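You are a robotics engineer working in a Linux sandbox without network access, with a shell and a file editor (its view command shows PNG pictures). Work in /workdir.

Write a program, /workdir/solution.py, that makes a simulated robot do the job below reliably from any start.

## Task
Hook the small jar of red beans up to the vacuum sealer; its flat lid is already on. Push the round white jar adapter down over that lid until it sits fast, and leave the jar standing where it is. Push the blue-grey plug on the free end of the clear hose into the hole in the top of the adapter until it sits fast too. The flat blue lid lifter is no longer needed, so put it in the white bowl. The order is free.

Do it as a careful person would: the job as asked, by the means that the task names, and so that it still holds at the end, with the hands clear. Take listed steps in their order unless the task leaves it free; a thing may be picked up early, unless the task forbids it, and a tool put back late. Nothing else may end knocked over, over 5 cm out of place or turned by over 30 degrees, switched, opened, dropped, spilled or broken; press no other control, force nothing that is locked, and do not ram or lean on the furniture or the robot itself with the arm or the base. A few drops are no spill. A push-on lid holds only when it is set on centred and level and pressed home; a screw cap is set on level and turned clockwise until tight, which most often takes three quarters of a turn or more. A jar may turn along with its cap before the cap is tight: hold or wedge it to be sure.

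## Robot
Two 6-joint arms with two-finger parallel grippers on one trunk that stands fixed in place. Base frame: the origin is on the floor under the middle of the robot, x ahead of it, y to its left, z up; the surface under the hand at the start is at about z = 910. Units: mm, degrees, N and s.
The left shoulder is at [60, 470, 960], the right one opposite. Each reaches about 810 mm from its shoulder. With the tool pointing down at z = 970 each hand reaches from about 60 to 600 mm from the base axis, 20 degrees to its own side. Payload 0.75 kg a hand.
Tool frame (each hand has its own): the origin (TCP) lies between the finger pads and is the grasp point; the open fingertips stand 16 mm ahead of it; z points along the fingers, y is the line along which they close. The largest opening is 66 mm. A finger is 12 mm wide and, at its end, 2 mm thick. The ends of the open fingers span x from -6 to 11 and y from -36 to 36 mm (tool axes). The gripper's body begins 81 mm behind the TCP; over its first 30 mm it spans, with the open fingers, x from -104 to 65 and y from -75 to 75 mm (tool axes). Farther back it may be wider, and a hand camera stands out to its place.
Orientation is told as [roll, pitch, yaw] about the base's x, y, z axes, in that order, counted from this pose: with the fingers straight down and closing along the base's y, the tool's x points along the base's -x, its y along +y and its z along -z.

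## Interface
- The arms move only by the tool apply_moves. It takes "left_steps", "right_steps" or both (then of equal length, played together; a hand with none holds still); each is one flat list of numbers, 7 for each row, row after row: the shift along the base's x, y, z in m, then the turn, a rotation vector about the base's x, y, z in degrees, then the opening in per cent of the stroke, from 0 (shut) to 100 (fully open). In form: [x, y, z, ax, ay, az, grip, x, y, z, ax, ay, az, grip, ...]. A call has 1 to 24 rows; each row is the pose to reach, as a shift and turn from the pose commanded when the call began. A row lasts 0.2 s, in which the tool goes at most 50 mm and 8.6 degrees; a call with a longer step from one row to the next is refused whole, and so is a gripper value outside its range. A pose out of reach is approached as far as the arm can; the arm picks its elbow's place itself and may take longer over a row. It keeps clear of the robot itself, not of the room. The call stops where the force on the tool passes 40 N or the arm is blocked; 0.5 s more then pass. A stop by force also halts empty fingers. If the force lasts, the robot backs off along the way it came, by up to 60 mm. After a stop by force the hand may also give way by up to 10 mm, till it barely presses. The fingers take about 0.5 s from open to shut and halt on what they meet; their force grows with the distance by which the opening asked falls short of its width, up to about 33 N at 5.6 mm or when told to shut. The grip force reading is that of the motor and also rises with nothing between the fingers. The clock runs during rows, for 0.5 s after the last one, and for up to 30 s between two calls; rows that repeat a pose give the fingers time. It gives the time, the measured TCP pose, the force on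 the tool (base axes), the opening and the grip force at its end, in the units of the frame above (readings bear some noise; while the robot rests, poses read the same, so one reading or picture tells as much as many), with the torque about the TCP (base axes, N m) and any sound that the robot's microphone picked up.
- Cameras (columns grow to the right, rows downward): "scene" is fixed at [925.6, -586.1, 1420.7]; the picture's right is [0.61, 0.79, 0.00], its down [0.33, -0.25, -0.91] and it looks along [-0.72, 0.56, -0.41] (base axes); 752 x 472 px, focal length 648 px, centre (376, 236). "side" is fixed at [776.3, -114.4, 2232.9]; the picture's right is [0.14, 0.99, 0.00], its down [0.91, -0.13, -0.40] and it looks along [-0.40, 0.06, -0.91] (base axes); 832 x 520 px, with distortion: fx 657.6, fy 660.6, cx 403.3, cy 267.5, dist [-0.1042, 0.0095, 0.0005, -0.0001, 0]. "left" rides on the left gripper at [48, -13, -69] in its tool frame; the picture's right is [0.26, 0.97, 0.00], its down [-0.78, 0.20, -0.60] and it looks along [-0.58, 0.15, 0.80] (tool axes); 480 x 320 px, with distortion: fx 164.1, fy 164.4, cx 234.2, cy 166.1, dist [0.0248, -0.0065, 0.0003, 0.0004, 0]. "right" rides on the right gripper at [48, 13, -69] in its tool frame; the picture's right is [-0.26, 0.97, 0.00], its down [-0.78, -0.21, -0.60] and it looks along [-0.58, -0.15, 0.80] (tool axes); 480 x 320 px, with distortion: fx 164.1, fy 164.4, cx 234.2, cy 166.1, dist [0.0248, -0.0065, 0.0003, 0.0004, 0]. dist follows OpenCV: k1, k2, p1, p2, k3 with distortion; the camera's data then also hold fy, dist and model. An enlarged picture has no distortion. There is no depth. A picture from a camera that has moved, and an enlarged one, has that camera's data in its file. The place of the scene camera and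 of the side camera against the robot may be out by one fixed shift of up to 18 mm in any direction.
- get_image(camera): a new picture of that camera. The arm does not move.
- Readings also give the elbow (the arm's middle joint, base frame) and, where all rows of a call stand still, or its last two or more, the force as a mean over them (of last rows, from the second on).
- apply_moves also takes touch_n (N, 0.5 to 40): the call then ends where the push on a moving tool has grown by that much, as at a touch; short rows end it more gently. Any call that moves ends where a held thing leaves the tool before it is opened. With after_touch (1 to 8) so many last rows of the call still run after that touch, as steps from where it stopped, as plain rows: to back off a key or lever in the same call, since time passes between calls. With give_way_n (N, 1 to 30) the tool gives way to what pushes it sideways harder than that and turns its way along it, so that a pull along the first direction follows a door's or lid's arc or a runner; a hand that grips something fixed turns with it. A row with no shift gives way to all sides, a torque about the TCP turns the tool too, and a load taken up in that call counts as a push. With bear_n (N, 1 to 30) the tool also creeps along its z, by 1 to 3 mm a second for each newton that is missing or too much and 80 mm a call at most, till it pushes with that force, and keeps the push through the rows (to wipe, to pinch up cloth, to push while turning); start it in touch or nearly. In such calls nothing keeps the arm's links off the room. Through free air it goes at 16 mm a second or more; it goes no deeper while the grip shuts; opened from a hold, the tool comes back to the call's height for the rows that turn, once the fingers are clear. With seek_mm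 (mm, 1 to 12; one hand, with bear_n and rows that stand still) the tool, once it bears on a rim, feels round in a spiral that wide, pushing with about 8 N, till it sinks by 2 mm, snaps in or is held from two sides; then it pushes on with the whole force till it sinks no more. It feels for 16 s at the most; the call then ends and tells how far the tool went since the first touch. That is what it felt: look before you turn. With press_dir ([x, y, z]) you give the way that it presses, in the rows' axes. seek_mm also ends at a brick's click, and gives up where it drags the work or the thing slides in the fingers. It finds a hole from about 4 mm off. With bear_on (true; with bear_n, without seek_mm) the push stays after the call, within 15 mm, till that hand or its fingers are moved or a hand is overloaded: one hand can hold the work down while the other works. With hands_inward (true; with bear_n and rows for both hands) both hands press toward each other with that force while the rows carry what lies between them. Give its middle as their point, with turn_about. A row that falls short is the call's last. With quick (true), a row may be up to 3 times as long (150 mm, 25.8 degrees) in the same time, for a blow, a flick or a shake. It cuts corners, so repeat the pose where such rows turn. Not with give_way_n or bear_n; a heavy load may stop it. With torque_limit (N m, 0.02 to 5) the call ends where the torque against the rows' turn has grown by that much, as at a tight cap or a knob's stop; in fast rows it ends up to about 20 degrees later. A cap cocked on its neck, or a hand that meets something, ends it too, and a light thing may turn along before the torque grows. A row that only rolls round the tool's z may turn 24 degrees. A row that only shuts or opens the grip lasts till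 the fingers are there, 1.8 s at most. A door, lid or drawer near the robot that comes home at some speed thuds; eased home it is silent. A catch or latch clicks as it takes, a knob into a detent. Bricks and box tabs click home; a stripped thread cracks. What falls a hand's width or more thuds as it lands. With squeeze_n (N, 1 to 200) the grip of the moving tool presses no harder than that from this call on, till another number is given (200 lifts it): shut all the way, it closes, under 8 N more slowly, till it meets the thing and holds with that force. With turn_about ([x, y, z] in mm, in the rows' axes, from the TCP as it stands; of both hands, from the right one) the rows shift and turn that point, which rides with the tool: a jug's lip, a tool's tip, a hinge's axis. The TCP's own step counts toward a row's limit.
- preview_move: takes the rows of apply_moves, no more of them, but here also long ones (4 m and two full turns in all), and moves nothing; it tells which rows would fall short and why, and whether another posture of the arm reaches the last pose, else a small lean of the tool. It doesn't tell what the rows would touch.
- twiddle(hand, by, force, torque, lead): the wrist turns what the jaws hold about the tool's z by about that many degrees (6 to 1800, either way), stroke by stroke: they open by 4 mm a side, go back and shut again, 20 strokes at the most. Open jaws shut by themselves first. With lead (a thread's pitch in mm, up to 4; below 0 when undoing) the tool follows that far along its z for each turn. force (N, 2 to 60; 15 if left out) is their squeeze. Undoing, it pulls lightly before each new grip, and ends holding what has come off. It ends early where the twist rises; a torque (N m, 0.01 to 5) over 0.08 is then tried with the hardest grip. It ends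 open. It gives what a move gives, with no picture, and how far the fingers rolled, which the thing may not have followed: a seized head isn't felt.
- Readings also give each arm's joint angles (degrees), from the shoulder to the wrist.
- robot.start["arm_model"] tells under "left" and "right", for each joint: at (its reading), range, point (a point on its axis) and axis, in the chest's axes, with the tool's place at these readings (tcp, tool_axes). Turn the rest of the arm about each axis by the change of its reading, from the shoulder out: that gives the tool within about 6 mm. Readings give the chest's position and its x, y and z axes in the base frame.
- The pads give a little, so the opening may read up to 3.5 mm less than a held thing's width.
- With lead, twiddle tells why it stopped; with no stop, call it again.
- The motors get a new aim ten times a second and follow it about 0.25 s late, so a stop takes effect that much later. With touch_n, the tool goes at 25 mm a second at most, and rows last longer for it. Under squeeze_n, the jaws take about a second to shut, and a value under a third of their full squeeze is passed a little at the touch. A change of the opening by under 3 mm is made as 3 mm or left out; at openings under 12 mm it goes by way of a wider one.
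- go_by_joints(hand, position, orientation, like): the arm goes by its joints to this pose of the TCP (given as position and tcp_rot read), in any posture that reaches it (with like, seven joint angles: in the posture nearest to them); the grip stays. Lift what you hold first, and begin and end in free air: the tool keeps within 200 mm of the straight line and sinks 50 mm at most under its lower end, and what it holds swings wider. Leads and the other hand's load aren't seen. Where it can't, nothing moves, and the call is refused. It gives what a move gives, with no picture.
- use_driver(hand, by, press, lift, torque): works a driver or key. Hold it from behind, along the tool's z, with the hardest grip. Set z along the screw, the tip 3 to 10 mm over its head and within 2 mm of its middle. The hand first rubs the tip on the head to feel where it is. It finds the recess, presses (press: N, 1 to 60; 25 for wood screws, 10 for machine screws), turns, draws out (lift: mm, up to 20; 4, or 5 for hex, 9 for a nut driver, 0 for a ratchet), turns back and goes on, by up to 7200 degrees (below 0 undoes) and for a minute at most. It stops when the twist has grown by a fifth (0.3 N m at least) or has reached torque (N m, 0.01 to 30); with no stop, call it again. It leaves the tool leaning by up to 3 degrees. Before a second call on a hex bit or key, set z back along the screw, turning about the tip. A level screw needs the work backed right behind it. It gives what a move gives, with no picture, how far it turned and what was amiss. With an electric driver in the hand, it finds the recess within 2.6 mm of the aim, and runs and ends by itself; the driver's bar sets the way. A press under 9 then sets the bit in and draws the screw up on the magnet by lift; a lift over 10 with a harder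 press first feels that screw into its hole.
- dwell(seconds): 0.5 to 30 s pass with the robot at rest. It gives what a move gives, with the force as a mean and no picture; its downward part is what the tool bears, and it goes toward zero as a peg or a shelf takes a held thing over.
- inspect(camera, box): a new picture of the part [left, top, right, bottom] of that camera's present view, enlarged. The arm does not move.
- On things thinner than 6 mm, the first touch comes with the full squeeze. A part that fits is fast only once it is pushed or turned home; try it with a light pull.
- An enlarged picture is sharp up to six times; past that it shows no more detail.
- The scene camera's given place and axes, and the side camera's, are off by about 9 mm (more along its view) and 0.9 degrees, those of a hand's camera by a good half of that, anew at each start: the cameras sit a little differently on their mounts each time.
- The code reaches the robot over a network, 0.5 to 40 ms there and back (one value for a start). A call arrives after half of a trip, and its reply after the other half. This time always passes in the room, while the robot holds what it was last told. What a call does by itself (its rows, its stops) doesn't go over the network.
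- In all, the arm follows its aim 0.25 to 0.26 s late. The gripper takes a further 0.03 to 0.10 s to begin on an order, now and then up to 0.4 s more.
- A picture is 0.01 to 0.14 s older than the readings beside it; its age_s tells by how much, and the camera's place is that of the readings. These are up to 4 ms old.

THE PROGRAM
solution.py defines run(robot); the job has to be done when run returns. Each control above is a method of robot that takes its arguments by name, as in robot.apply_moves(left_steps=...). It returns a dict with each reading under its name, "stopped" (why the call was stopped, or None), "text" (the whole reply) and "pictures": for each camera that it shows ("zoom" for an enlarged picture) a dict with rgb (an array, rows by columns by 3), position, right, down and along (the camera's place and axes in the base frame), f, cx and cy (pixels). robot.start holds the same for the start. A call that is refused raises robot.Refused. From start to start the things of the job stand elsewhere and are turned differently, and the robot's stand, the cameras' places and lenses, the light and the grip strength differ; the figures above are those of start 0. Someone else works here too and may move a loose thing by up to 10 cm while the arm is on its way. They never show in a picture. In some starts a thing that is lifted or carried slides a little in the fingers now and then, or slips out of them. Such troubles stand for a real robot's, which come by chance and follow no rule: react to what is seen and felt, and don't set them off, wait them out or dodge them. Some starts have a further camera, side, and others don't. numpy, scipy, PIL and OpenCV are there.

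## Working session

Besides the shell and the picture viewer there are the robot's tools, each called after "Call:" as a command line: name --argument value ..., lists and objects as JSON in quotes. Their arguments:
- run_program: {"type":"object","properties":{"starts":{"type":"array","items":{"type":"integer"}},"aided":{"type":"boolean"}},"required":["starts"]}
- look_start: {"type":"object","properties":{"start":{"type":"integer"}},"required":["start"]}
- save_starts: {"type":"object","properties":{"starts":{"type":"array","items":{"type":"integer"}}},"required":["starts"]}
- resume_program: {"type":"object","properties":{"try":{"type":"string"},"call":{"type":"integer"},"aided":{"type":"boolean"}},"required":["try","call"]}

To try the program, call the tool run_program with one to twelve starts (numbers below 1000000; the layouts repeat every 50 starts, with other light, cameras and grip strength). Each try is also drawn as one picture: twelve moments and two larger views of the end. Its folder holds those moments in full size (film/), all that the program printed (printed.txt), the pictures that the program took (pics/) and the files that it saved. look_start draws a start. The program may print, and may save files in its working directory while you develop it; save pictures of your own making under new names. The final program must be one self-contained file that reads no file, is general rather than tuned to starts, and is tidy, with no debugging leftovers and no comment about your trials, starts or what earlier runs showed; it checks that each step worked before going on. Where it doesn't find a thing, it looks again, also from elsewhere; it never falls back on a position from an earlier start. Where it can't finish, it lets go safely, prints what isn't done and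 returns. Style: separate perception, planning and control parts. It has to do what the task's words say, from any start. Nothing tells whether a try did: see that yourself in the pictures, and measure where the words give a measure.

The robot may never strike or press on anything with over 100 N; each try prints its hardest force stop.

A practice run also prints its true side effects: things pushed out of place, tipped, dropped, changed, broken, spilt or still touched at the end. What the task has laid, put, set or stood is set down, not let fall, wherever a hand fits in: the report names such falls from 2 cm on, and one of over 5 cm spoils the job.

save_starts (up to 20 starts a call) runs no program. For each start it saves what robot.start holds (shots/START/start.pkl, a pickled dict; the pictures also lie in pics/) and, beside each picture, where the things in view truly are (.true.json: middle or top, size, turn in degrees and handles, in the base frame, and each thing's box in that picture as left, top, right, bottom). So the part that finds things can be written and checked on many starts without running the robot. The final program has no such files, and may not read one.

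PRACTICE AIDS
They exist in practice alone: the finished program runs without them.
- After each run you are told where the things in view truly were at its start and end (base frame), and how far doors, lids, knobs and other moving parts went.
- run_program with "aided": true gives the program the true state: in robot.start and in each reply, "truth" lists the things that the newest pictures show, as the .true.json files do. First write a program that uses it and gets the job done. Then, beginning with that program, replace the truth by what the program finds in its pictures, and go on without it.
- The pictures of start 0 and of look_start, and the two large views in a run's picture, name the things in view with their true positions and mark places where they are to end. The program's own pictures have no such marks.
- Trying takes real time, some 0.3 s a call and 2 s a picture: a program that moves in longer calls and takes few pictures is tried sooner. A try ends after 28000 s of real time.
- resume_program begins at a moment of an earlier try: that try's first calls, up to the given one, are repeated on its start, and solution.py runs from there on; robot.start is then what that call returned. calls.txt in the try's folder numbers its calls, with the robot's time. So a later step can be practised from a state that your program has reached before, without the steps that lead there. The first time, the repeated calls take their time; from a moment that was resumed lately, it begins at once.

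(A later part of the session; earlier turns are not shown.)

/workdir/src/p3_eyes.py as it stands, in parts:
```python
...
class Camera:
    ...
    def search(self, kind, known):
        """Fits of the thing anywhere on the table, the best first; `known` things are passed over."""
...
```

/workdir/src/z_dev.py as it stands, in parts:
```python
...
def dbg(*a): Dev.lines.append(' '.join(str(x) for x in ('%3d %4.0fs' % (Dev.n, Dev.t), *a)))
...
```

Call:
run_program --starts '[7,28,20,29,30,33]' --aided true

```text
start 7: the program ran to its end; ended at 369 s after 233 calls; force stops 0; side effects: none; picture: runs/021_start7/film.png
truly, at the start (base frame, mm): sealed bean jar middle [375.0, 125.0, 971.0], turned -86.0 degrees; jar sealer adapter middle [400.0, -16.0, 936.0], turned 11.0 degrees; lid lifter middle [259.0, -57.0, 919.0], turned 94.0 degrees; used dish top [454.0, -280.0, 918.0], turned 150.0 degrees; sealed bean jar lid middle [375.0, 125.0, 1032.0], turned -156.0 degrees; grey hose plug middle [442.0, 239.0, 916.0], turned -78.0 degrees; used dish middle [454.0, -280.0, 944.0], turned 150.0 degrees; spare jar lid middle [545.0, -485.0, 912.0], turned -50.0 degrees; clear hose middle [609.0, 190.0, 956.0]; empty pint jar middle [590.0, -700.0, 971.0], turned -80.0 degrees
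truly, at the end (base frame, mm): sealed bean jar middle [375.0, 124.0, 971.0], turned -86.0 degrees; jar sealer adapter middle [375.0, 124.0, 1044.0], turned -2.0 degrees; lid lifter middle [455.0, -281.0, 956.0], turned 94.0 degrees; used dish top [454.0, -280.0, 918.0], turned 150.0 degrees; used dish middle [454.0, -280.0, 944.0], turned 150.0 degrees; spare jar lid middle [545.0, -485.0, 912.0], turned -50.0 degrees; grey hose plug middle [375.0, 125.0, 1077.0], turned 71.0 degrees; sealed bean jar lid middle [375.0, 124.0, 1032.0], turned -154.0 degrees; empty pint jar middle [590.0, -700.0, 971.0], turned -80.0 degrees; clear hose middle [562.0, 160.0, 1067.0]
truly, parts that move: sealer lock lever turns from 0 (shut) to 75 (open) degrees: 0 at the start, 0 to 0 on the way, -0 at the end; sealer lid turns from 0 (shut) to 100 (open) degrees: -0 at the start, -0 to -0 on the way, -0 at the end; top right unit drawer slides from 0 (shut) to 475 (open) mm: 0 at the start, 0 to 0 on the way, 0 at the end; right middle cupboard door turns from 0 (shut) to 108 (open) degrees: 0 at the start, 0 to 0 on the way, 0 at the end; stop button slides from 0 (shut) to 2 (open) mm: -0 at the start, -0 to -0 on the way, -0 at the end; seal button slides from 0 (shut) to 2 (open) mm: -0 at the start, -0 to -0 on the way, -0 at the end; vacuum button slides from 0 (shut) to 2 (open) mm: -0 at the start, -0 to -0 on the way, -0 at the end
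233  368s END cpu 79

start 28: the program ran to its end; ended at 572 s after 320 calls; force stops 0; side effects: none; picture: runs/021_start28/film.png
truly, at the start (base frame, mm): sealed bean jar middle [378.0, 246.0, 971.0], turned -7.0 degrees; jar sealer adapter middle [497.0, 51.0, 936.0], turned -95.0 degrees; lid lifter middle [388.0, 25.0, 919.0], turned 104.0 degrees; used dish top [470.0, -221.0, 918.0], turned 27.0 degrees; sealed bean jar lid middle [378.0, 246.0, 1032.0], turned -77.0 degrees; grey hose plug middle [442.0, 339.0, 916.0], turned -78.0 degrees; spare jar lid middle [545.0, -385.0, 912.0], turned -50.0 degrees; used dish middle [470.0, -221.0, 944.0], turned 27.0 degrees; empty pint jar middle [590.0, -600.0, 971.0], turned -80.0 degrees; clear hose middle [609.0, 290.0, 956.0]; bent used jar lid middle [525.0, -678.0, 914.0], turned 110.0 degrees; top right unit drawer middle [457.0, -455.0, 781.0], slid to 0.0 (shut 0.0, open 475.0)
truly, at the end (base frame, mm): sealed bean jar middle [378.0, 245.0, 971.0], turned -7.0 degrees; jar sealer adapter middle [378.0, 245.0, 1044.0], turned -95.0 degrees; lid lifter middle [474.0, -218.0, 957.0], turned 104.0 degrees; used dish top [470.0, -219.0, 918.0], turned 25.0 degrees; grey hose plug middle [378.0, 246.0, 1077.0], turned 87.0 degrees; sealed bean jar lid middle [378.0, 245.0, 1032.0], turned -76.0 degrees; clear hose middle [565.0, 273.0, 1066.0]; spare jar lid middle [545.0, -385.0, 912.0], turned -50.0 degrees; empty pint jar middle [590.0, -600.0, 971.0], turned -80.0 degrees; used dish middle [470.0, -219.0, 944.0], turned 25.0 degrees; bent used jar lid middle [525.0, -678.0, 914.0], turned 110.0 degrees; top right unit drawer middle [457.0, -455.0, 781.0], slid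 to 0.0 (shut 0.0, open 475.0); screw band middle [685.0, 472.0, 919.0], turned -90.0 degrees; flat jar lid middle [685.0, 472.0, 912.0], turned 70.0 degrees
truly, parts that move: top right unit drawer slides from 0 (shut) to 475 (open) mm: 0 at the start, 0 to 0 on the way, 0 at the end; sealer lock lever turns from 0 (shut) to 75 (open) degrees: 0 at the start, 0 to 0 on the way, -0 at the end; sealer lid turns from 0 (shut) to 100 (open) degrees: -0 at the start, -0 to -0 on the way, -0 at the end; vacuum button slides from 0 (shut) to 2 (open) mm: -0 at the start, -0 to -0 on the way, -0 at the end; seal button slides from 0 (shut) to 2 (open) mm: -0 at the start, -0 to -0 on the way, -0 at the end; stop button slides from 0 (shut) to 2 (open) mm: -0 at the start, -0 to -0 on the way, -0 at the end; right middle cupboard door turns from 0 (shut) to 108 (open) degrees: 0 at the start, 0 to 0 on the way, 0 at the end; dial turns from 0 (shut) to 355 (open) degrees: 0 at the start, 0 to 0 on the way, 0 at the end
Trouble: the bowl was not seen under the lid lifter
320  572s END cpu 143

start 20: the program ran to its end; ended at 588 s after 471 calls; force stops 0; side effects: none; picture: runs/021_start20/film.png
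truly, at the start (base frame, mm): sealed bean jar middle [331.0, 63.0, 971.0], turned -145.0 degrees; jar sealer adapter middle [342.0, -104.0, 936.0], turned 155.0 degrees; lid lifter middle [275.0, -321.0, 919.0], turned -160.0 degrees; used dish top [496.0, -335.0, 918.0], turned 15.0 degrees; sealed bean jar lid middle [331.0, 63.0, 1032.0], turned 145.0 degrees; kitchen scale tare button middle [464.0, 625.0, 929.0], slid to -0.0 (shut 0.0, open 2.0); used dish middle [496.0, -335.0, 944.0], turned 15.0 degrees; dehydrator timer dial middle [661.0, 575.0, 1020.0], turned to 0.0 degrees (shut 0.0, open 270.0); kitchen scale middle [550.0, 680.0, 919.0], turned -90.0 degrees; grey hose plug middle [442.0, 139.0, 916.0], turned -78.0 degrees; dehydrator heat dial middle [661.0, 680.0, 1020.0], turned to 0.0 degrees (shut 0.0, open 180.0)
truly, at the end (base frame, mm): sealed bean jar middle [325.0, 63.0, 971.0], turned -151.0 degrees; jar sealer adapter middle [325.0, 63.0, 1044.0], turned 135.0 degrees; lid lifter middle [496.0, -334.0, 956.0], turned -160.0 degrees; used dish top [496.0, -335.0, 918.0], turned 15.0 degrees; used dish middle [496.0, -335.0, 944.0], turned 15.0 degrees; kitchen scale tare button middle [464.0, 625.0, 929.0], slid to -0.0 (shut 0.0, open 2.0); spare jar lid middle [545.0, -585.0, 912.0], turned -50.0 degrees; dehydrator timer dial middle [661.0, 575.0, 1020.0], turned to 0.0 degrees (shut 0.0, open 270.0); kitchen scale middle [550.0, 680.0, 919.0], turned -90.0 degrees; grey hose plug middle [325.0, 64.0, 1077.0], turned 43.0 degrees; dehydrator heat dial middle [661.0, 680.0, 1020.0], turned to 0.0 degrees (shut 0.0, open 180.0)
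truly, parts that move: kitchen scale tare button slides from 0 (shut) to 2 (open) mm: -0 at the start, -0 to -0 on the way, -0 at the end; dehydrator timer dial turns from 0 (shut) to 270 (open) degrees: 0 at the start, 0 to 0 on the way, 0 at the end; dehydrator heat dial turns from 0 (shut) to 180 (open) degrees: 0 at the start, 0 to 0 on the way, 0 at the end; sealer lock lever turns from 0 (shut) to 75 (open) degrees: 0 at the start, 0 to 0 on the way, 0 at the end; stop button slides from 0 (shut) to 2 (open) mm: -0 at the start, -0 to -0 on the way, -0 at the end; seal button slides from 0 (shut) to 2 (open) mm: -0 at the start, -0 to -0 on the way, -0 at the end; sealer lid turns from 0 (shut) to 100 (open) degrees: -0 at the start, -0 to -0 on the way, -0 at the end; vacuum button slides from 0 (shut) to 2 (open) mm: -0 at the start, -0 to -0 on the way, -0 at the end
Trouble: the adapter did not go into its seat
471  588s END cpu 111

start 29: the program ran to its end; ended at 505 s after 346 calls; force stops 0; side effects: none; picture: runs/021_start29/film.png
truly, at the start (base frame, mm): sealed bean jar middle [428.0, 178.0, 971.0], turned 89.0 degrees; jar sealer adapter middle [400.0, -1.0, 936.0], turned 9.0 degrees; lid lifter middle [336.0, -162.0, 919.0], turned -147.0 degrees; used dish top [436.0, -338.0, 918.0], turned -163.0 degrees; sealed bean jar lid middle [428.0, 178.0, 1032.0], turned 19.0 degrees; used dish middle [436.0, -338.0, 944.0], turned -163.0 degrees; grey hose plug middle [492.0, 289.0, 916.0], turned -78.0 degrees
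truly, at the end (base frame, mm): sealed bean jar middle [427.0, 174.0, 971.0], turned 89.0 degrees; jar sealer adapter middle [427.0, 174.0, 1044.0], turned 10.0 degrees; lid lifter middle [436.0, -336.0, 956.0], turned -147.0 degrees; used dish top [437.0, -337.0, 918.0], turned -163.0 degrees; used dish middle [437.0, -337.0, 944.0], turned -163.0 degrees; grey hose plug middle [428.0, 175.0, 1077.0], turned 72.0 degrees; sealed bean jar lid middle [427.0, 174.0, 1032.0], turned 21.0 degrees; spare jar lid middle [595.0, -435.0, 912.0], turned -50.0 degrees; clear hose middle [614.0, 210.0, 1066.0]; empty pint jar middle [640.0, -650.0, 971.0], turned -80.0 degrees; top right unit drawer middle [507.0, -505.0, 781.0], slid to 0.0 (shut 0.0, open 475.0); kitchen scale tare button middle [514.0, 775.0, 929.0], slid to -0.0 (shut 0.0, open 2.0); bent used jar lid middle [575.0, -728.0, 914.0], turned 110.0 degrees
truly, parts that move: kitchen scale tare button slides from 0 (shut) to 2 (open) mm: -0 at the start, -0 to -0 on the way, -0 at the end; top right unit drawer slides from 0 (shut) to 475 (open) mm: 0 at the start, 0 to 0 on the way, 0 at the end; sealer lid turns from 0 (shut) to 100 (open) degrees: -0 at the start, -0 to -0 on the way, -0 at the end; sealer lock lever turns from 0 (shut) to 75 (open) degrees: 0 at the start, 0 to 0 on the way, -0 at the end; right middle cupboard door turns from 0 (shut) to 108 (open) degrees: 0 at the start, 0 to 0 on the way, 0 at the end; second right unit drawer slides from 0 (shut) to 475 (open) mm: 0 at the start, 0 to 0 on the way, 0 at the end; vacuum button slides from 0 (shut) to 2 (open) mm: -0 at the start, -0 to -0 on the way, -0 at the end
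346  505s END cpu 60

start 30: the program ran to its end; ended at 371 s after 218 calls; force stops 0; side effects: none; picture: runs/021_start30/film.png
truly, at the start (base frame, mm): sealed bean jar middle [320.0, 273.0, 971.0], turned 101.0 degrees; jar sealer adapter middle [500.0, 6.0, 936.0], turned -104.0 degrees; lid lifter middle [277.0, 30.0, 919.0], turned -42.0 degrees; used dish top [385.0, -198.0, 918.0], turned 52.0 degrees; sealed bean jar lid middle [320.0, 273.0, 1032.0], turned 32.0 degrees; grey hose plug middle [442.0, 389.0, 916.0], turned -78.0 degrees; empty pint jar middle [590.0, -550.0, 971.0], turned -80.0 degrees; used dish middle [385.0, -198.0, 944.0], turned 52.0 degrees; clear hose middle [609.0, 340.0, 956.0]; bent used jar lid middle [525.0, -628.0, 914.0], turned 110.0 degrees; spare jar lid middle [545.0, -335.0, 912.0], turned -50.0 degrees; top right unit drawer middle [457.0, -405.0, 781.0], slid to 0.0 (shut 0.0, open 475.0); vacuum sealer plug middle [680.0, -688.0, 1052.0], turned 180.0 degrees
truly, at the end (base frame, mm): sealed bean jar middle [321.0, 272.0, 971.0], turned 102.0 degrees; jar sealer adapter middle [321.0, 272.0, 1044.0], turned -116.0 degrees; lid lifter middle [384.0, -198.0, 956.0], turned -43.0 degrees; used dish top [385.0, -198.0, 918.0], turned 52.0 degrees; grey hose plug middle [321.0, 273.0, 1077.0], turned 82.0 degrees; sealed bean jar lid middle [321.0, 272.0, 1032.0], turned 33.0 degrees; clear hose middle [531.0, 311.0, 1070.0]; empty pint jar middle [590.0, -550.0, 971.0], turned -80.0 degrees; used dish middle [385.0, -198.0, 944.0], turned 52.0 degrees; bent used jar lid middle [525.0, -628.0, 914.0], turned 110.0 degrees; spare jar lid middle [545.0, -335.0, 912.0], turned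 -50.0 degrees; vacuum sealer plug middle [680.0, -688.0, 1052.0], turned 180.0 degrees; screw band middle [685.0, 522.0, 919.0], turned -90.0 degrees; dial middle [705.0, -560.0, 958.0], turned to 0.0 degrees (shut 0.0, open 355.0)
truly, parts that move: top right unit drawer slides from 0 (shut) to 475 (open) mm: 0 at the start, 0 to 0 on the way, 0 at the end; sealer lid turns from 0 (shut) to 100 (open) degrees: -0 at the start, -0 to -0 on the way, -0 at the end; sealer lock lever turns from 0 (shut) to 75 (open) degrees: 0 at the start, 0 to 0 on the way, -0 at the end; vacuum button slides from 0 (shut) to 2 (open) mm: -0 at the start, -0 to -0 on the way, -0 at the end; seal button slides from 0 (shut) to 2 (open) mm: -0 at the start, -0 to -0 on the way, -0 at the end; stop button slides from 0 (shut) to 2 (open) mm: -0 at the start, -0 to -0 on the way, -0 at the end; dial turns from 0 (shut) to 355 (open) degrees: 0 at the start, 0 to 0 on the way, 0 at the end
218  371s END cpu 73

start 33: the program ran to its end; ended at 363 s after 229 calls; force stops 0; side effects: none; picture: runs/021_start33/film.png
truly, at the start (base frame, mm): sealed bean jar middle [399.0, 273.0, 971.0], turned -124.0 degrees; jar sealer adapter middle [483.0, -42.0, 936.0], turned -1.0 degrees; lid lifter middle [353.0, 8.0, 919.0], turned -113.0 degrees; used dish top [524.0, -301.0, 918.0], turned 3.0 degrees; sealed bean jar lid middle [399.0, 273.0, 1032.0], turned 166.0 degrees; grey hose plug middle [492.0, 289.0, 916.0], turned -78.0 degrees; used dish middle [524.0, -301.0, 944.0], turned 3.0 degrees; clear hose middle [659.0, 240.0, 956.0]
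truly, at the end (base frame, mm): sealed bean jar middle [400.0, 273.0, 971.0], turned -124.0 degrees; jar sealer adapter middle [400.0, 273.0, 1044.0], turned -4.0 degrees; lid lifter middle [524.0, -299.0, 956.0], turned -113.0 degrees; used dish top [524.0, -300.0, 918.0], turned 3.0 degrees; grey hose plug middle [400.0, 273.0, 1077.0], turned 86.0 degrees; sealed bean jar lid middle [400.0, 273.0, 1032.0], turned 167.0 degrees; used dish middle [524.0, -300.0, 944.0], turned 3.0 degrees; clear hose middle [599.0, 259.0, 1068.0]; spare jar lid middle [595.0, -435.0, 912.0], turned -50.0 degrees; empty pint jar middle [640.0, -650.0, 971.0], turned -80.0 degrees; top right unit drawer middle [507.0, -505.0, 781.0], slid to 0.0 (shut 0.0, open 475.0); bent used jar lid middle [575.0, -728.0, 914.0], turned 110.0 degrees
truly, parts that move: top right unit drawer slides from 0 (shut) to 475 (open) mm: 0 at the start, 0 to 0 on the way, 0 at the end; sealer lock lever turns from 0 (shut) to 75 (open) degrees: 0 at the start, 0 to 0 on the way, -0 at the end; sealer lid turns from 0 (shut) to 100 (open) degrees: -0 at the start, -0 to -0 on the way, -0 at the end; stop button slides from 0 (shut) to 2 (open) mm: -0 at the start, -0 to -0 on the way, -0 at the end; seal button slides from 0 (shut) to 2 (open) mm: -0 at the start, -0 to -0 on the way, -0 at the end; vacuum button slides from 0 (shut) to 2 (open) mm: -0 at the start, -0 to -0 on the way, -0 at the end; right middle cupboard door turns from 0 (shut) to 108 (open) degrees: 0 at the start, 0 to 0 on the way, 0 at the end; second right unit drawer slides from 0 (shut) to 475 (open) mm: 0 at the start, 0 to 0 on the way, 0 at the end
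229  363s END cpu 54
```

```bash
cd /workdir && cat tools/d.sh && grep -n "TROUBLE\|NOT WHERE\|FIND" runs/021_*/dbg.txt | cut -c1-150; tools/d.sh 021_start20 60 330 170 | grep -v "^ *[0-9]* *[0-9]*s        " | head -150
```

```text
#!/bin/sh
# d.sh RUN [from] [to]: short debug log
grep -v -E '^ *[0-9]+ +[0-9]+s {4,}(move|right|scene|left|side)' runs/$1/dbg.txt | awk -v a=${2:-0} -v b=${3:-99999} '$1>=a && $1<=b' | sed -E 's/ +/ /g' | cut -c1-${4:-150}
runs/021_start20/dbg.txt:229:268  300s TROUBLE the adapter did not go into its seat
runs/021_start28/dbg.txt:20: 39   85s NOT WHERE PLANNED
runs/021_start28/dbg.txt:42: 86  186s TROUBLE the bowl was not seen under the lid lifter
runs/021_start29/dbg.txt:14: 35   51s FIND plug
runs/021_start30/dbg.txt:15: 24   42s FIND plug
runs/021_start30/dbg.txt:84:139  224s NOT WHERE PLANNED
runs/021_start30/dbg.txt:88:153  257s FIND plug
runs/021_start7/dbg.txt:18: 37   71s NOT WHERE PLANNED
 62 106s released li[ 496 -334 956] t2
 65 111s slant right [-2.6 -0.4 0. ]
 65 111s check right bowl [ 494.5 -338.4 946.2] err [-1.5 -3.4 2.2] tilt 0.3 sup 0.81 seen 1.00
 66 111s blue share [-0.13, -0.04, 0.37, 0.78, 0.79]
 67 116s take adapter left final True cost 0.1 [-77. 55. 45. 57. 61. -83.]
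 73 127s standoff 110 adapter [ 339.3 -106.6 934.6] err [-2.7 -2.6 -1.4] tilt 2.2 sup 0.79 seen 1.00
 76 130s standoff 45 adapter [ 340.3 -106.7 935.2] err [-1.7 -2.7 -0.8] tilt 2.0 sup 0.77 seen 0.95
 79 133s standoff 16 adapter [ 340.7 -106.2 934.8] err [-1.3 -2.2 -1.2] tilt 1.7 sup 0.81 seen 0.81
 81 135s miss [-0. 1.4 -1.7]
 82 136s width 39.8
 84 142s carried adapter [-68. 11. 77. 40. 51. -52.]
 85 142s hold adapter [3.7 0. 2. ] moved [-1. -0.5 -0.2] turned [-0.5 1.7 0.8] sup 0.81 seen 0.64
 88 148s GAP [ 5.8 -7.9 77. ] ax [1. 0.3] true [ 3.5 -4.1 76.7] tilt 1 F [2.6, -11.5, 2.1] op 39.8
 91 152s GAP [-0. 4.1 61.1] ax [-0.4 0.1] true [ 0.2 4.9 61.7] tilt 1 F [6.3, -16.1, 6.0] op 39.8
 96 157s GAP [ 1.1 0.7 23.5] ax [-0.1 -0.5] true [ 1. 1.2 23.7] tilt 0 F [-1.1, -0.2, -8.4] op 39.8
100 160s GAP [0.1 0.1 5.8] ax [-0. -0.3] true [0. 0.1 5.7] tilt 0 F [0.7, -1.8, 5.8] op 39.8
112 171s GAP [-10. -1.6 9. ] ax [3.6 0.3] true [-6.6 -2.1 9.7] tilt 4 F [2.0, 0.0, -10.7] op 39.4
117 175s GAP [-0.2 -1.5 4.5] ax [0.3 0.1] true [ 2.9 -1. 4.7] tilt 1 F [-6.4, 11.8, -4.7] op 39.4
122 179s GAP [-0.3 -0.5 5.2] ax [ 0.6 -0.3] true [2.7 0.1 5.7] tilt 1 F [-0.7, -2.0, -10.5] op 39.4
133 188s GAP [-2.3 0.6 9.6] ax [ 1.5 -1.1] true [-0.7 1.5 9.7] tilt 2 F [2.2, -1.9, -10.6] op 39.4
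138 192s GAP [-2.5 0.1 5. ] ax [ 0.1 -0.3] true [-0. 0.1 5.7] tilt 1 F [-4.9, 8.3, -2.1] op 39.4
143 196s GAP [ 1.4 -1.5 8. ] ax [-0.3 0.2] true [ 3.1 -0.1 7.7] tilt 1 F [6.2, -14.4, 1.4] op 39.4
146 198s GAP [0.3 0.8 4.7] ax [-0.6 0.1] true [2.3 1.9 4.7] tilt 1 F [6.1, -15.8, 1.9] op 39.4
156 207s GAP [-0.9 2.1 7.8] ax [0.4 0.3] true [0.8 2.9 7.7] tilt 1 F [0.7, -1.9, -10.4] op 39.4
161 211s GAP [ 0.4 -0.9 5.1] ax [0.2 0.2] true [ 1.9 -0.1 4.7] tilt 1 F [-4.3, 13.6, -5.0] op 39.4
172 220s GAP [-1.8 -1.2 10.1] ax [ 0.8 -0.5] true [ 1.6 -0.8 10.7] tilt 1 F [1.8, -0.8, -10.2] op 39.4
177 224s GAP [2.2 2.6 3.1] ax [-0.4 0.2] true [5.2 3.9 2.7] tilt 1 F [0.1, -4.4, 4.3] op 39.4
181 227s GAP [0.4 0.5 7.3] ax [-0.2 -0.1] true [3.1 1.1 7.7] tilt 1 F [-2.5, 13.1, -4.9] op 39.4
192 237s GAP [-1. 0.9 7.5] ax [-0.1 -0.7] true [2. 1.3 7.7] tilt 0 F [2.6, -0.3, -9.2] op 39.4
197 241s GAP [-2.5 0.3 3.4] ax [-0. -0.6] true [0. 1.3 3.7] tilt 0 F [-3.0, 13.9, -5.0] op 39.4
202 245s GAP [ 0.1 -0.4 5.9] ax [-0. -0.8] true [3. 0.4 5.7] tilt 0 F [-4.5, 11.4, -2.4] op 39.4
207 249s GAP [-1.3 -0.9 6.9] ax [ 0.4 -0.5] true [1.8 0.2 6.7] tilt 1 F [2.7, -11.8, -1.4] op 39.4
212 253s GAP [-2.3 0.1 4.8] ax [ 0.6 -0.1] true [0.7 1.1 4.7] tilt 1 F [0.0, 7.9, -3.4] op 39.4
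223 262s GAP [-4.4 0.7 7.3] ax [ 0.4 -0.4] true [-1.2 2.2 7.7] tilt 1 F [1.3, -0.8, -9.7] op 39.2
228 266s GAP [ 0.8 -0.5 5.3] ax [ 0.2 -0.5] true [3.9 1.2 5.7] tilt 1 F [-3.2, 14.2, -4.0] op 39.2
233 270s GAP [2.5 2.1 4.9] ax [ 0.3 -0.1] true [5.8 4.1 4.7] tilt 1 F [-1.6, -1.8, -9.5] op 39.2
236 273s GAP [0.7 0.6 6.9] ax [0.3 0.2] true [3.9 1.9 6.7] tilt 1 F [-0.1, 6.7, -1.7] op 39.2
247 282s GAP [-0.6 2.5 10. ] ax [ 0.2 -0.1] true [6.9 2. 9.7] tilt 1 F [2.9, -1.1, -9.7] op 39.2
252 286s GAP [-0.5 -0.7 5.8] ax [ 0. -0.3] true [ 7. -1.9 5.7] tilt 1 F [-0.2, 5.9, -9.1] op 39.2
263 296s GAP [-2.6 3.2 8.4] ax [ 1.1 -1.7] true [4.5 1.8 8.7] tilt 2 F [2.7, -1.7, -9.9] op 39.0
268 300s GAP [-0.6 -0.4 6.3] ax [-0.6 0.4] true [ 6.3 -2.2 5.7] tilt 1 F [-1.2, -1.7, 5.1] op 39.0
268 300s TROUBLE the adapter did not go into its seat
275 316s hold adapter [2.7 0. 1.7] moved [-1.5 -0.9 -1.3] turned [-0. 2. -0.] sup 0.82 seen 0.61
280 320s lowered ja[324 65 971] t0 ad[ 341 -102 937] t2
283 325s released ad[ 339 -102 936] t0
287 334s glimpse adapter [334.7 -90.4 936. ] err [-4.3 11.6 0. ] tilt 0.7 
289 334s glimpse jar [ 323. 68.8 1033. ] err [-1. 3.8 0. ] tilt 0.2 
291 334s glimpse plug [436.7 149.4 916.1] err [-5.3 10.4 0.1] head -81 pitch 0 roll 1 
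293 344s slant right [-2.9 -0.4 0. ]
293 344s check right adapter [ 339.1 -104. 938.5] err [ 0.1 -2. 2.5] tilt 0.4 sup 0.87 seen 1.00
296 354s slant left [-1.4 0.7 0. ]
296 354s check left jar [ 322.4 67. 1030.7] err [-1.6 2. -2.3] tilt 0.4 sup 0.90 seen 1.00
298 358s check left plug [437.4 139.4 910.8] err [-4.6 0.4 -5.2] head -82 pitch -2 roll 2 sup 0.99 seen 1.00
298 358s take adapter left final True cost 0.1 [-77. 55. 47. 57. 61. -84.]
303 367s standoff 110 adapter [ 337.3 -105. 934.8] err [-1.7 -3. -1.2] tilt 1.7 sup 0.80 seen 1.00
305 370s standoff 45 adapter [ 337.8 -104.7 935.2] err [-1.2 -2.7 -0.8] tilt 1.6 sup 0.79 seen 0.90
309 373s standoff 16 adapter [ 338.2 -104.6 935.6] err [-0.8 -2.6 -0.4] tilt 1.5 sup 0.77 seen 0.83
311 375s miss [-1.4 -0.7 -1.5]
312 376s width 39.7
315 383s carried adapter [-69. 9. 78. 40. 52. -54.]
316 383s hold adapter [1.9 0. 2.2] moved [-0.3 -0.6 0.2] turned [-0.4 1.3 0.7] sup 0.82 seen 0.66
321 398s GAP [ 4.4 -10.5 82.7] ax [1.1 1.1] true [ 0.5 -1.5 81.7] tilt 2 F [3.1, -9.6, 2.3] op 39.7
324 402s GAP [-1. 3.4 65. ] ax [-0.9 -0.4] true [-2.6 9.2 59.7] tilt 0 F [5.2, -15.6, 5.5] op 39.7
328 406s GAP [ 0.1 2.4 17.9] ax [ 1.1 -0. ] true [-2.5 7. 17.7] tilt 1 F [-4.4, 6.0, 0.5] op 39.7
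```

```bash
cd /workdir && awk '$1>=98 && $1<=135' runs/021_start20/dbg.txt | sed -E 's/ +/ /g' | cut -c1-190; tools/d.sh 021_start20 328 480 170
```

```text
 98 160s move 6 [0.1 0.1 5.6] 0.3
 99 160s right [0.7 0.9 5.6] ax [-0.7 -1. ] sd [0.5 0.8 0.5] over [-1.1 -1.7 0.2] jar 0.95/0.17 adapter 0.88/0.70
100 160s scene [-0.2 0.6 5.5] ax [0.5 0.2] sd [1.1 2.2 0.7] over [-2.9 6. -1.4] jar 0.83/0.33 adapter 0.84/0.87
100 160s GAP [0.1 0.1 5.8] ax [-0. -0.3] true [0. 0.1 5.7] tilt 0 F [0.7, -1.8, 5.8] op 39.8
101 162s move 3.5 [-0.5 -0.7 4.2] 0.3
102 163s move 1.5 [1.3 0.1 0.7] 0.3
103 164s move 0 [ 1.6 1.1 -1.2] 0.3
104 165s move -2 [ 1.5 0.7 -0.9] 0.7
105 166s move -5 [ 1.8 0.3 -1.4] 1.2
106 167s move -9 [ 2.1 -0.7 -3.5] 1.7
107 168s move -13 [ 2. -1.9 -3.6] 3.0
111 171s right [-9.8 -1.2 8.7] ax [ 3. -0.7] sd [0.5 0.8 0.5] over [-0.6 -0.9 -0.2] jar 0.97/0.18 adapter 0.72/1.00
112 171s scene [-9.7 -2.4 9.3] ax [4.2 1. ] sd [1.1 2.1 0.7] over [-3.2 6.6 -1.6] jar 0.87/0.39 adapter 0.79/1.00
112 171s GAP [-10. -1.6 9. ] ax [3.6 0.3] true [-6.6 -2.1 9.7] tilt 4 F [2.0, 0.0, -10.7] op 39.4
113 173s move 6 [-1.7 0.6 9.3] 0.1
114 174s move 6 [-1.8 -0.6 5.3] 0.2
115 175s move 6 [-1. -1. 4.2] 0.3
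116 175s right [-0.3 -1.7 4.6] ax [-0.4 -0.6] sd [0.5 0.8 0.5] over [-0.4 -0.5 -0.5] jar 0.97/0.14 adapter 0.69/1.00
117 175s scene [-0.7 -0.5 4.1] ax [0.7 0.6] sd [1.1 2.2 0.7] over [-2.8 5.9 -1.4] jar 0.88/0.22 adapter 0.77/1.00
117 175s GAP [-0.2 -1.5 4.5] ax [0.3 0.1] true [ 2.9 -1. 4.7] tilt 1 F [-6.4, 11.8, -4.7] op 39.4
118 177s move 6 [-0.4 -0.7 2.8] 0.4
119 178s move 6 [-0.2 0.3 2.6] 0.8
120 179s move 6 [-0. -0.5 5.3] 0.7
121 179s right [-0.3 -0.4 5.1] ax [-0. -1.1] sd [0.5 0.8 0.5] over [-0.5 -0.7 -0.4] jar 0.90/0.20 adapter 0.86/0.70
122 179s scene [-0. -1. 5.5] ax [1.1 0.3] sd [1.1 2.2 0.7] over [-3.3 6.9 -1.7] jar 0.99/0.19 adapter 0.86/0.89
122 179s GAP [-0.3 -0.5 5.2] ax [ 0.6 -0.3] true [2.7 0.1 5.7] tilt 1 F [-0.7, -2.0, -10.5] op 39.4
123 181s move 3.5 [0.2 0.9 3.5] 0.5
124 182s move 1.5 [0.3 0.6 2.2] 0.4
125 182s move 0 [0.1 1.2 0.1] 0.5
126 183s move -2 [ 0.5 0.9 -0.8] 0.4
127 184s move -5 [ 1.2 -0.3 -0.9] 0.6
128 185s move -9 [ 2.6 -3. -0.8] 1.8
132 188s right [-2.3 0.6 9.5] ax [ 0.7 -2.1] sd [0.5 0.8 0.5] over [-0.5 -0.7 -0.4] jar 0.96/0.32 adapter 0.75/1.00
133 188s scene [-2.3 0.7 9.6] ax [ 2. -0.4] sd [1.1 2.1 0.7] over [-3. 6.3 -1.5] jar 0.82/0.46 adapter 0.78/1.00
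133 188s GAP [-2.3 0.6 9.6] ax [ 1.5 -1.1] true [-0.7 1.5 9.7] tilt 2 F [2.2, -1.9, -10.6] op 39.4
134 190s move 6 [0.3 1. 8.1] 0.3
135 191s move 6 [-1.8 1.2 4.3] 0.3
328 406s GAP [ 0.1 2.4 17.9] ax [ 1.1 -0. ] true [-2.5 7. 17.7] tilt 1 F [-4.4, 6.0, 0.5] op 39.7
332 408s GAP [-0.6 0.9 23.7] ax [-0.1 -0.1] true [-1.9 4. 23.7] tilt 0 F [-3.4, 14.1, -6.5] op 39.7
337 413s GAP [ 0.2 -0.2 5.5] ax [ 0.2 -0.5] true [-1.1 2.2 5.7] tilt 0 F [2.9, -13.0, 2.8] op 39.7
347 422s GAP [-1.8 0.7 5. ] ax [-0.8 1.3] true [-2.6 2.4 5.7] tilt 2 F [2.1, -1.5, -9.2] op 39.5
351 424s GAP [-0.1 0.1 4.8] ax [0.2 0.2] true [-0.1 0.9 4.7] tilt 0 F [-2.0, -2.3, 5.9] op 39.5
361 432s GAP [-5. -1.1 7. ] ax [ 1. -0.3] true [-5.5 -0.8 8.7] tilt 1 F [1.6, -0.7, -9.6] op 39.4
365 435s GAP [0.6 1.1 5.7] ax [0.5 0.3] true [0.8 1.9 6.7] tilt 1 F [4.2, -16.8, 2.5] op 39.4
376 445s GAP [0.2 2.1 3.8] ax [-1.3 1.5] true [0.6 2.3 4.7] tilt 2 F [0.5, 2.3, -8.6] op 39.5
380 448s GAP [ 0.4 -0.9 4.7] ax [ 0.2 -0.3] true [ 0.9 -0.8 5.7] tilt 0 F [-5.6, 12.6, -5.8] op 39.5
390 456s GAP [ -0.1 -1.8 -14.1] ax [ 0.9 -1.7] true [ -0.4 -1.2 -13.3] tilt 2 F [0.7, -0.2, 7.6] op 39.4
393 461s adapter released ja[324 64 971] t0 ad[ 324 65 1042] t0
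398 467s press look adapter [ 323.2 66.3 1040.2] err [-0.8 1.3 -1.8] tilt 1.4 sup 0.79 seen 0.92
401 470s press look adapter [ 323.7 65.9 1040.2] err [-0.3 0.9 -1.8] tilt 1.7 sup 0.77 seen 0.82
406 476s bear 4 [ 324.4 64.5 1079.6] [8.9, -14.5, 10.0] snaps 0 None ja[323 64 971] t0 ad[ 323 66 1042] t1
407 477s ease [ 1.3 -2.2 0. ] [-7.0, 13.8, -10.1]
408 480s bear 8 [ 324.5 64. 1079.4] [7.4, -10.1, 22.0] snaps 0 None ja[324 64 971] t0 ad[ 324 64 1042] t0
409 482s bear 12 [ 324.4 64.1 1079.4] [8.3, -9.5, 22.9] snaps 0 None 
410 485s bear 16 [ 324. 64.6 1079.6] [7.3, -9.8, 25.7] snaps 0 None 
411 487s >> heard: snap
411 487s bear 20 [ 324. 64.7 1079.7] [7.5, -9.6, 32.8] snaps 1 None 
414 490s adapter pressed ad[ 324 64 1044] t0
416 498s take plug left final True cost 3.1 [-39. 41. 62. -9. 71. 60.]
420 506s standoff 110 plug [441.2 141.6 912.6] err [-0.8 2.6 -3.4] head -83 pitch -2 roll 3 sup 0.97 seen 1.00
424 510s standoff 45 plug [442.8 141.4 914.9] err [ 0.8 2.4 -1.1] head -83 pitch -3 roll -1 sup 0.81 seen 1.00
426 512s standoff 16 plug [442.7 141. 914.9] err [ 0.7 2. -1.1] head -83 pitch -3 roll -1 sup 0.76 seen 1.00
430 517s bear 2 [445.3 122.7 928.9] [9.6, -6.9, 3.5] snaps 1 None 
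430 517s miss [ 2.5 -1.5 1.9]
431 518s width 16.3
434 528s carried plug [-32. 44. 62. -99. 107. 100.]
435 528s hold plug [12. 0. 12.4] moved [0.8 0.1 0.3] turned [ 3. 4.9 -3.1] sup 0.94 seen 0.80
438 533s GAP [11.4 0.8 38.2] ax [ 4.7 -2.9] true [10.4 1. 38.9] tilt 6 F [3.2, -3.2, 1.7] op 16.2
443 539s GAP [-2.4 1. 34.5] ax [-0.4 1.1] true [-1.8 -0.4 35.8] tilt 0 F [-10.0, 5.9, -2.7] op 16.2
447 542s GAP [ 0.4 -0.9 12.7] ax [ 0.4 -0.3] true [ 0.9 -1.9 13.8] tilt 1 F [-16.2, 10.5, -0.6] op 16.2
450 545s GAP [-0.4 -0.3 4.8] ax [ 0.2 -0.7] true [-0.1 -0.8 5.8] tilt 1 F [2.3, -3.6, 5.2] op 16.2
456 550s GAP [-0.1 0. -0.7] ax [ 0.2 -0.6] true [-0.1 0.2 0.8] tilt 1 F [2.9, -2.0, 6.3] op 16.2
457 554s bear 4 [ 331.6 70.3 1097.1] [-7.6, 4.5, 7.7] snaps 1 None ja[324 63 971] t0 ad[ 324 63 1044] t0 pl[ 324 63 1083] t0
458 556s bear 8 [ 331.5 70.6 1096.6] [-1.5, 1.4, 12.0] snaps 1 None 
459 559s bear 12 [ 331.2 71. 1095.8] [3.1, -1.4, 15.5] snaps 1 None pl[ 324 64 1082] t1
460 561s bear 16 [ 331.2 71.5 1094.8] [1.7, 0.7, 18.2] snaps 1 None pl[ 324 64 1081] t2
461 564s >> heard: snap
461 564s bear 20 [ 331.3 71.7 1090.4] [5.5, -2.7, 22.2] snaps 2 None ja[325 63 971] t0 ad[ 325 63 1044] t0 pl[ 324 64 1077] t3
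462 566s bear 2 [ 331.7 71. 1090.3] [-2.8, 4.5, 7.4] snaps 2 None ja[324 63 971] t0 pl[ 325 63 1077] t1
465 570s plug released ja[325 63 971] t0 pl[ 325 64 1077] t1
471 588s END cpu 111
```

```bash
cd /workdir && python - <<'E'
import pickle,numpy as np
np.set_printoptions(precision=1,suppress=True,linewidth=200)
L=pickle.load(open('runs/021_start20/log.pkl','rb'))
for e in L:
    if 96<=e['n']<=125 and e['name']=='apply_moves':
        s=np.array(e['kw']['left_steps']).reshape(-1,7)
        st=e['st']
        print(e['n'],len(s),(s[-1,:3]*1000).round(1),s[-1,3:6].round(1),'pos',st['left_position'],'rot',st['left_tcp_rot'],'F',st['left_ft_force'],'J',np.array(st['left_joint angles'])[[0,1,3,4,5,6]])
E
```

```text
97 4 [ -1.1  -3.1 -36.8] [ 2.   0.9 -0.3] pos [330.9, 62.2, 1094.5] rot [-0.9, -57.3, -29.3] F [-0.1, -2.1, 6.8] J [ 68.7  -1.4 102.7 -52.5  41.2  68.1]
98 2 [ 0.6 -1.3 -2.2] [-0.  0.  0.] pos [331.5, 61.0, 1091.9] rot [-0.9, -57.4, -29.3] F [0.7, -1.8, 5.8] J [ 68.7  -1.  102.8 -53.1  40.9  68.8]
101 2 [-0.  -0.  -2.6] [-0.1 -0.1  0. ] pos [330.9, 60.2, 1090.3] rot [-0.9, -57.4, -29.5] F [-0.5, -1.5, 6.1] J [ 68.7  -1.  103.1 -53.3  40.5  69. ]
102 2 [ 1.3  1.2 -2.7] [-0.  -0.   0.1] pos [332.7, 61.0, 1086.8] rot [-0.9, -57.4, -29.5] F [-0.8, -2.7, 5.7] J [ 68.4  -0.8 103.6 -53.7  39.8  69.5]
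103 2 [-2.6  3.7 12.4] [-1.4 -0.6  0.1] pos [333.0, 62.0, 1084.9] rot [-0.9, -57.4, -29.3] F [6.0, -13.5, 1.4] J [ 68.4  -0.8 104.  -54.2  39.8  70.2]
104 2 [ -0.1  -4.2 -14.5] [1.4 0.5 0.1] pos [332.3, 61.6, 1085.2] rot [-0.2, -57.9, -30.1] F [6.6, -6.5, 6.7] J [ 68.7  -0.9 104.3 -55.3  39.7  70.9]
105 2 [-1.9 -0.7 -6.2] [ 0.2 -0.1 -0.3] pos [332.1, 61.6, 1084.7] rot [-0.5, -58.6, -29.5] F [4.9, -8.4, 11.7] J [ 68.9  -0.9 104.8 -57.   39.6  73. ]
106 2 [-1.3 -0.3 -6.9] [-0.2 -0.2  0.1] pos [332.2, 61.3, 1082.6] rot [-1.6, -59.2, -28.5] F [5.3, -11.4, 15.9] J [ 68.9  -0.9 105.6 -58.7  38.8  75.2]
107 3 [-2.5 -0.1 -9.3] [-0.1  0.  -0.2] pos [331.5, 61.4, 1082.4] rot [-3.4, -60.4, -27.2] F [6.8, -9.1, 20.3] J [ 69.   -1.3 106.9 -61.3  37.5  78.3]
108 3 [-0.6  1.6 33.7] [-2.4 -0.9 -0. ] pos [325.8, 61.9, 1080.7] rot [-1.5, -58.6, -29.3] F [0.9, 3.7, -7.2] J [ 69.5  -1.5 106.2 -57.8  38.8  74.5]
109 3 [-0.4  0.4 13.5] [ 0.2  0.2 -0. ] pos [326.1, 61.0, 1088.9] rot [-0.8, -58.1, -29.8] F [2.7, 0.5, -8.9] J [ 69.6  -1.5 104.4 -55.3  40.4  71.3]
110 2 [0.  0.  6.1] [-0.  0. -0.] pos [325.1, 59.6, 1093.6] rot [-0.9, -57.9, -29.8] F [2.0, 0.0, -10.7] J [ 69.7  -1.5 103.4 -54.1  41.   69.9]
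113 2 [  6.8  -0.7 -22.4] [ 2.2 -2.8 -0.2] pos [330.2, 61.7, 1094.0] rot [3.0, -60.8, -33.1] F [-0.2, -1.4, 6.4] J [ 69.7  -1.6 105.1 -60.4  40.1  73.9]
114 2 [ 1.7 -0.6 -3.3] [ 0. -0.  0.] pos [330.1, 60.5, 1090.0] rot [3.0, -60.8, -33.6] F [-1.5, -2.4, 5.8] J [ 69.7  -1.3 105.5 -60.9  39.4  74.5]
115 2 [ 1.5 -2.2  4.8] [-0.6 -0.1 -0.4] pos [331.0, 59.9, 1088.9] rot [3.1, -60.6, -34.0] F [-6.4, 11.8, -4.7] J [ 69.4  -1.2 105.5 -60.7  38.9  74. ]
118 2 [-2.2  7.4  7.1] [-0.5 -0.2 -0. ] pos [330.9, 60.4, 1087.2] rot [3.5, -60.4, -34.5] F [3.9, -14.5, 0.6] J [ 69.4  -1.2 105.7 -60.5  38.9  73.7]
119 2 [ 1.1 -1.2  8.6] [-0.7 -0.3  0. ] pos [331.3, 61.2, 1087.0] rot [3.7, -60.0, -34.6] F [-0.8, -5.4, -6.5] J [ 69.2  -1.2 105.6 -59.7  38.9  72.9]
120 2 [ 0.1 -0.3  3.2] [-0.   0.1  0. ] pos [331.5, 60.5, 1089.7] rot [3.4, -60.1, -34.6] F [-0.7, -2.0, -10.5] J [ 69.1  -1.3 105.2 -59.3  38.9  72.3]
123 2 [-0.   2.4 -7.6] [ 0.5  0.2 -0.1] pos [331.8, 61.8, 1088.0] rot [3.7, -60.3, -34.7] F [3.9, -17.2, 1.1] J [ 69.1  -1.4 105.8 -60.3  38.7  73.2]
124 2 [ -0.5  -4.4 -16.1] [ 1.5  0.5 -0.1] pos [331.9, 61.9, 1086.7] rot [3.1, -60.5, -34.2] F [-1.9, -3.0, 4.9] J [ 69.   -1.4 106.2 -60.7  38.3  74. ]
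125 2 [-0.9 -0.9 -3.7] [-0.1  0.1 -0.2] pos [331.8, 62.5, 1084.6] rot [3.0, -60.4, -33.9] F [0.4, -2.6, 6.1] J [ 69.   -1.4 106.5 -61.1  38.2  74.6]
```

```bash
cd /workdir && cat > tools/te.py <<'E'
import sys,glob,re,numpy as np
for f in sorted(sum([glob.glob('runs/%s*/dbg.txt'%p) for p in sys.argv[1:]],[])):
    L=open(f).read().split('\n'); kind=None; seq=[]; last=None
    for l in L+['x END']:
        if ' carried ' in l: kind=l.split('carried ')[1].split()[0]
        m=re.search(r'move (-?[\d.]+) \[(.*?)\] ([\d.]+)',l)
        if m and kind=='adapter' and float(m[1])<4:
            v=[float(x) for x in m[2].split()]; seq.append('%.1f/%.0f'%(np.hypot(*v[:2]),v[2]) if float(m[1])<-1 else '%.1f/%.1f'%(np.hypot(*v[:2]),v[2]))
        elif 'GAP' in l or 'END' in l:
            g=re.search(r'GAP \[(.*?)\].*true (\[.*?\]|None)',l)
            if seq:
                print(f.split('/')[1][:11].replace('start',''),last,'|',' '.join(seq),'=>',g and ' '.join(g[1].split())); seq=[]
            if g: last=' '.join(g[1].split()[:2])+' t'+' '.join(g[2].strip('[]').split()[:2])
E
python tools/te.py 019 020 021
```

```text
019_26 0.5 0.6 t0.1 1. | 1.2/2.8 0.2/3.2 0.7/-1.3 1.3/-1 0.7/-2 1.8/-11 0.2/-14 2.5/-15 => 1.2 0.2 -14.6
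019_36 -0.6 0.2 t-1.6 0.8 | 0.7/2.9 0.5/1.5 0.5/1.4 0.7/1 1.1/1 1.4/-6 1.7/-11 2.4/-12 => 0.5 0. -10.3
019_36 0.5 -0.2 t0. 0.8 | 0.7/5.2 0.9/-0.4 1.0/-1.4 0.6/-4 1.0/-5 0.5/-11 1.6/-11 3.5/-12 => 2. 0.2 -11.1
019_43 -0.7 0.3 t-0.8 1.4 | 1.0/3.3 0.4/0.3 0.5/-1.3 0.4/-1 0.5/-6 0.7/-10 1.1/-12 1.0/-13 => -1. 0. -13.
019_5 0.1 -0.5 t1.1 -1.1 | 0.3/1.9 0.8/0.4 0.5/-0.1 0.4/-4 0.9/-6 1.2/-11 0.3/-13 2.3/-14 => 1.4 -0.1 -13.6
020_1 0.5 -0.1 t0.9 0.9 | 0.5/3.3 0.4/-0.9 0.3/-1.2 0.4/-3 0.5/-6 0.2/-10 0.3/-13 1.9/-14 => 0.1 0.1 -13.9
020_13 -0.6 0.3 t-1.2 -1.8 | 0.5/5.6 0.4/-0.1 0.2/-0.8 0.2/-1 0.7/-5 0.7/-7 0.4/-14 0.6/-14 => 0.2 -0.2 -13.9
020_16 -0.1 0.2 t0. 1.7 | 0.9/-0.3 0.9/-0.4 0.4/1.4 0.8/-1 1.3/-1 2.7/-2 => -2.7 -0.9 5.1
020_16 0.7 -0.2 t0.9 1. | 0.3/1.9 0.9/1.0 2.3/-0.7 0.8/-1 1.1/-6 1.3/-13 0.8/-15 0.8/-15 => 0.2 -0.4 -14.9
020_17 0.2 0.3 t0.3 -0.1 | 0.7/3.1 1.1/-0.9 1.1/-1.0 1.6/-1 1.1/-6 0.9/-9 0.8/-13 1.9/-16 => -0. -0.1 -14.7
020_19 0. -0.1 t-0.1 -0. | 0.4/2.5 0.5/0.9 0.4/-0.4 0.2/-3 0.5/-5 0.8/-10 0.4/-13 1.0/-15 => 0.9 -0.4 -14.7
020_28 -0.3 0.6 t0.2 0.9 | 1.7/0.6 1.9/0.1 0.3/0.6 0.9/-2 0.9/-4 0.8/-8 0.4/-14 1.5/-16 => 0.5 -0.7 -15.4
020_3 -0.8 -0.1 t-2.1 -0.2 | 1.0/3.9 0.4/0.4 0.6/0.5 0.9/-4 0.8/-7 0.4/-11 0.4/-14 2.1/-15 => 0.2 -0.1 -14.6
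020_7 0.7 0.3 t1. -0.1 | 1.2/3.5 0.7/2.4 1.6/-0.1 1.1/-0 1.2/0 2.5/0 => -4.4 -0.9 10.3
020_7 0.1 0.6 t-0. 0.9 | 1.0/2.4 1.2/0.3 1.0/0.2 0.8/-4 0.1/-7 0.8/-10 0.7/-15 1.7/-15 => 0.8 0.1 -14.7
021_20 0.1 0.1 t0. 0.1 | 0.9/4.2 1.3/0.7 1.9/-1.2 1.7/-1 1.8/-1 2.2/-4 2.8/-4 => -10. -1.6 9.
021_20 -0.3 -0.5 t2.7 0.1 | 0.9/3.5 0.7/2.2 1.2/0.1 1.0/-1 1.2/-1 4.0/-1 => -2.3 0.6 9.6
021_20 0.3 0.8 t2.3 1.9 | 0.9/4.2 2.8/1.6 2.1/-0.4 0.9/-1 1.6/-1 1.8/-2 => -0.9 2.1 7.8
021_20 0.4 -0.9 t1.9 -0.1 | 1.2/2.2 1.4/3.2 1.1/0.6 1.4/-1 2.6/-1 3.3/-1 => -1.8 -1.2 10.1
021_20 0.4 0.5 t3.1 1.1 | 0.7/6.1 1.3/-0.0 1.2/-0.5 1.6/-0 2.4/-1 3.0/-1 => -1. 0.9 7.5
021_20 -2.3 0.1 t0.7 1.1 | 2.1/4.3 2.4/0.7 1.3/-0.1 0.8/-1 0.7/-1 1.6/-1 => -4.4 0.7 7.3
021_20 0.7 0.6 t3.9 1.9 | 0.1/5.9 1.0/1.3 0.7/0.5 0.9/-0 1.6/-0 2.1/-1 => -0.6 2.5 10.
021_20 -0.5 -0.7 t7. -1.9 | 1.2/-0.1 1.5/-0.9 2.1/-0.4 1.1/-1 1.2/-2 2.3/-1 => -2.6 3.2 8.4
021_20 0.2 -0.2 t-1.1 2.2 | 0.8/3.2 1.6/0.6 1.2/0.0 0.4/-1 2.2/-0 3.4/-2 => -1.8 0.7 5.
021_20 -0.1 0.1 t-0.1 0.9 | 0.5/2.5 1.2/0.6 1.3/-0.3 1.2/-1 1.3/-2 3.3/-3 => -5. -1.1 7.
021_20 0.6 1.1 t0.8 1.9 | 1.8/4.4 0.8/4.5 1.3/0.4 1.1/-2 0.4/-2 2.0/-3 2.5/-5 => 0.2 2.1 3.8
021_20 0.4 -0.9 t0.9 -0.8 | 0.6/2.6 0.7/0.8 0.3/-1.3 0.4/-2 0.9/-3 1.3/-10 1.4/-14 2.4/-15 => -0.1 -1.8 -14.1
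021_28 0. -0.6 t-0.2 -0.1 | 1.2/2.2 0.9/1.9 1.2/-0.3 1.4/-2 0.9/-4 0.9/-10 0.6/-14 1.8/-16 => -0.3 -0.4 -14.7
021_29 0.5 -0.2 t0.3 -0.2 | 0.4/4.1 0.2/-0.6 0.9/-1.3 0.6/-6 0.8/-6 0.6/-7 0.5/-13 0.2/-15 => -0. -0.2 -14.5
021_30 -0.4 -0.4 t-0.9 -1.3 | 1.1/2.6 1.4/0.9 1.0/-0.4 0.9/-4 0.8/-7 0.5/-11 1.0/-14 3.2/-14 => 0.4 -0.9 -12.5
021_33 0.4 0.2 t1. 1.3 | 0.7/4.1 0.1/1.8 0.5/-0.1 0.2/-2 0.4/-5 0.5/-11 0.6/-13 1.6/-15 => 0.2 -1. -14.2
021_7 -0.3 0.4 t0. 0.2 | 1.5/6.3 1.5/1.5 0.8/-0.6 0.9/-1 0.4/-7 1.3/-10 0.9/-14 0.9/-15 => -0.3 0.6 -14.5
```

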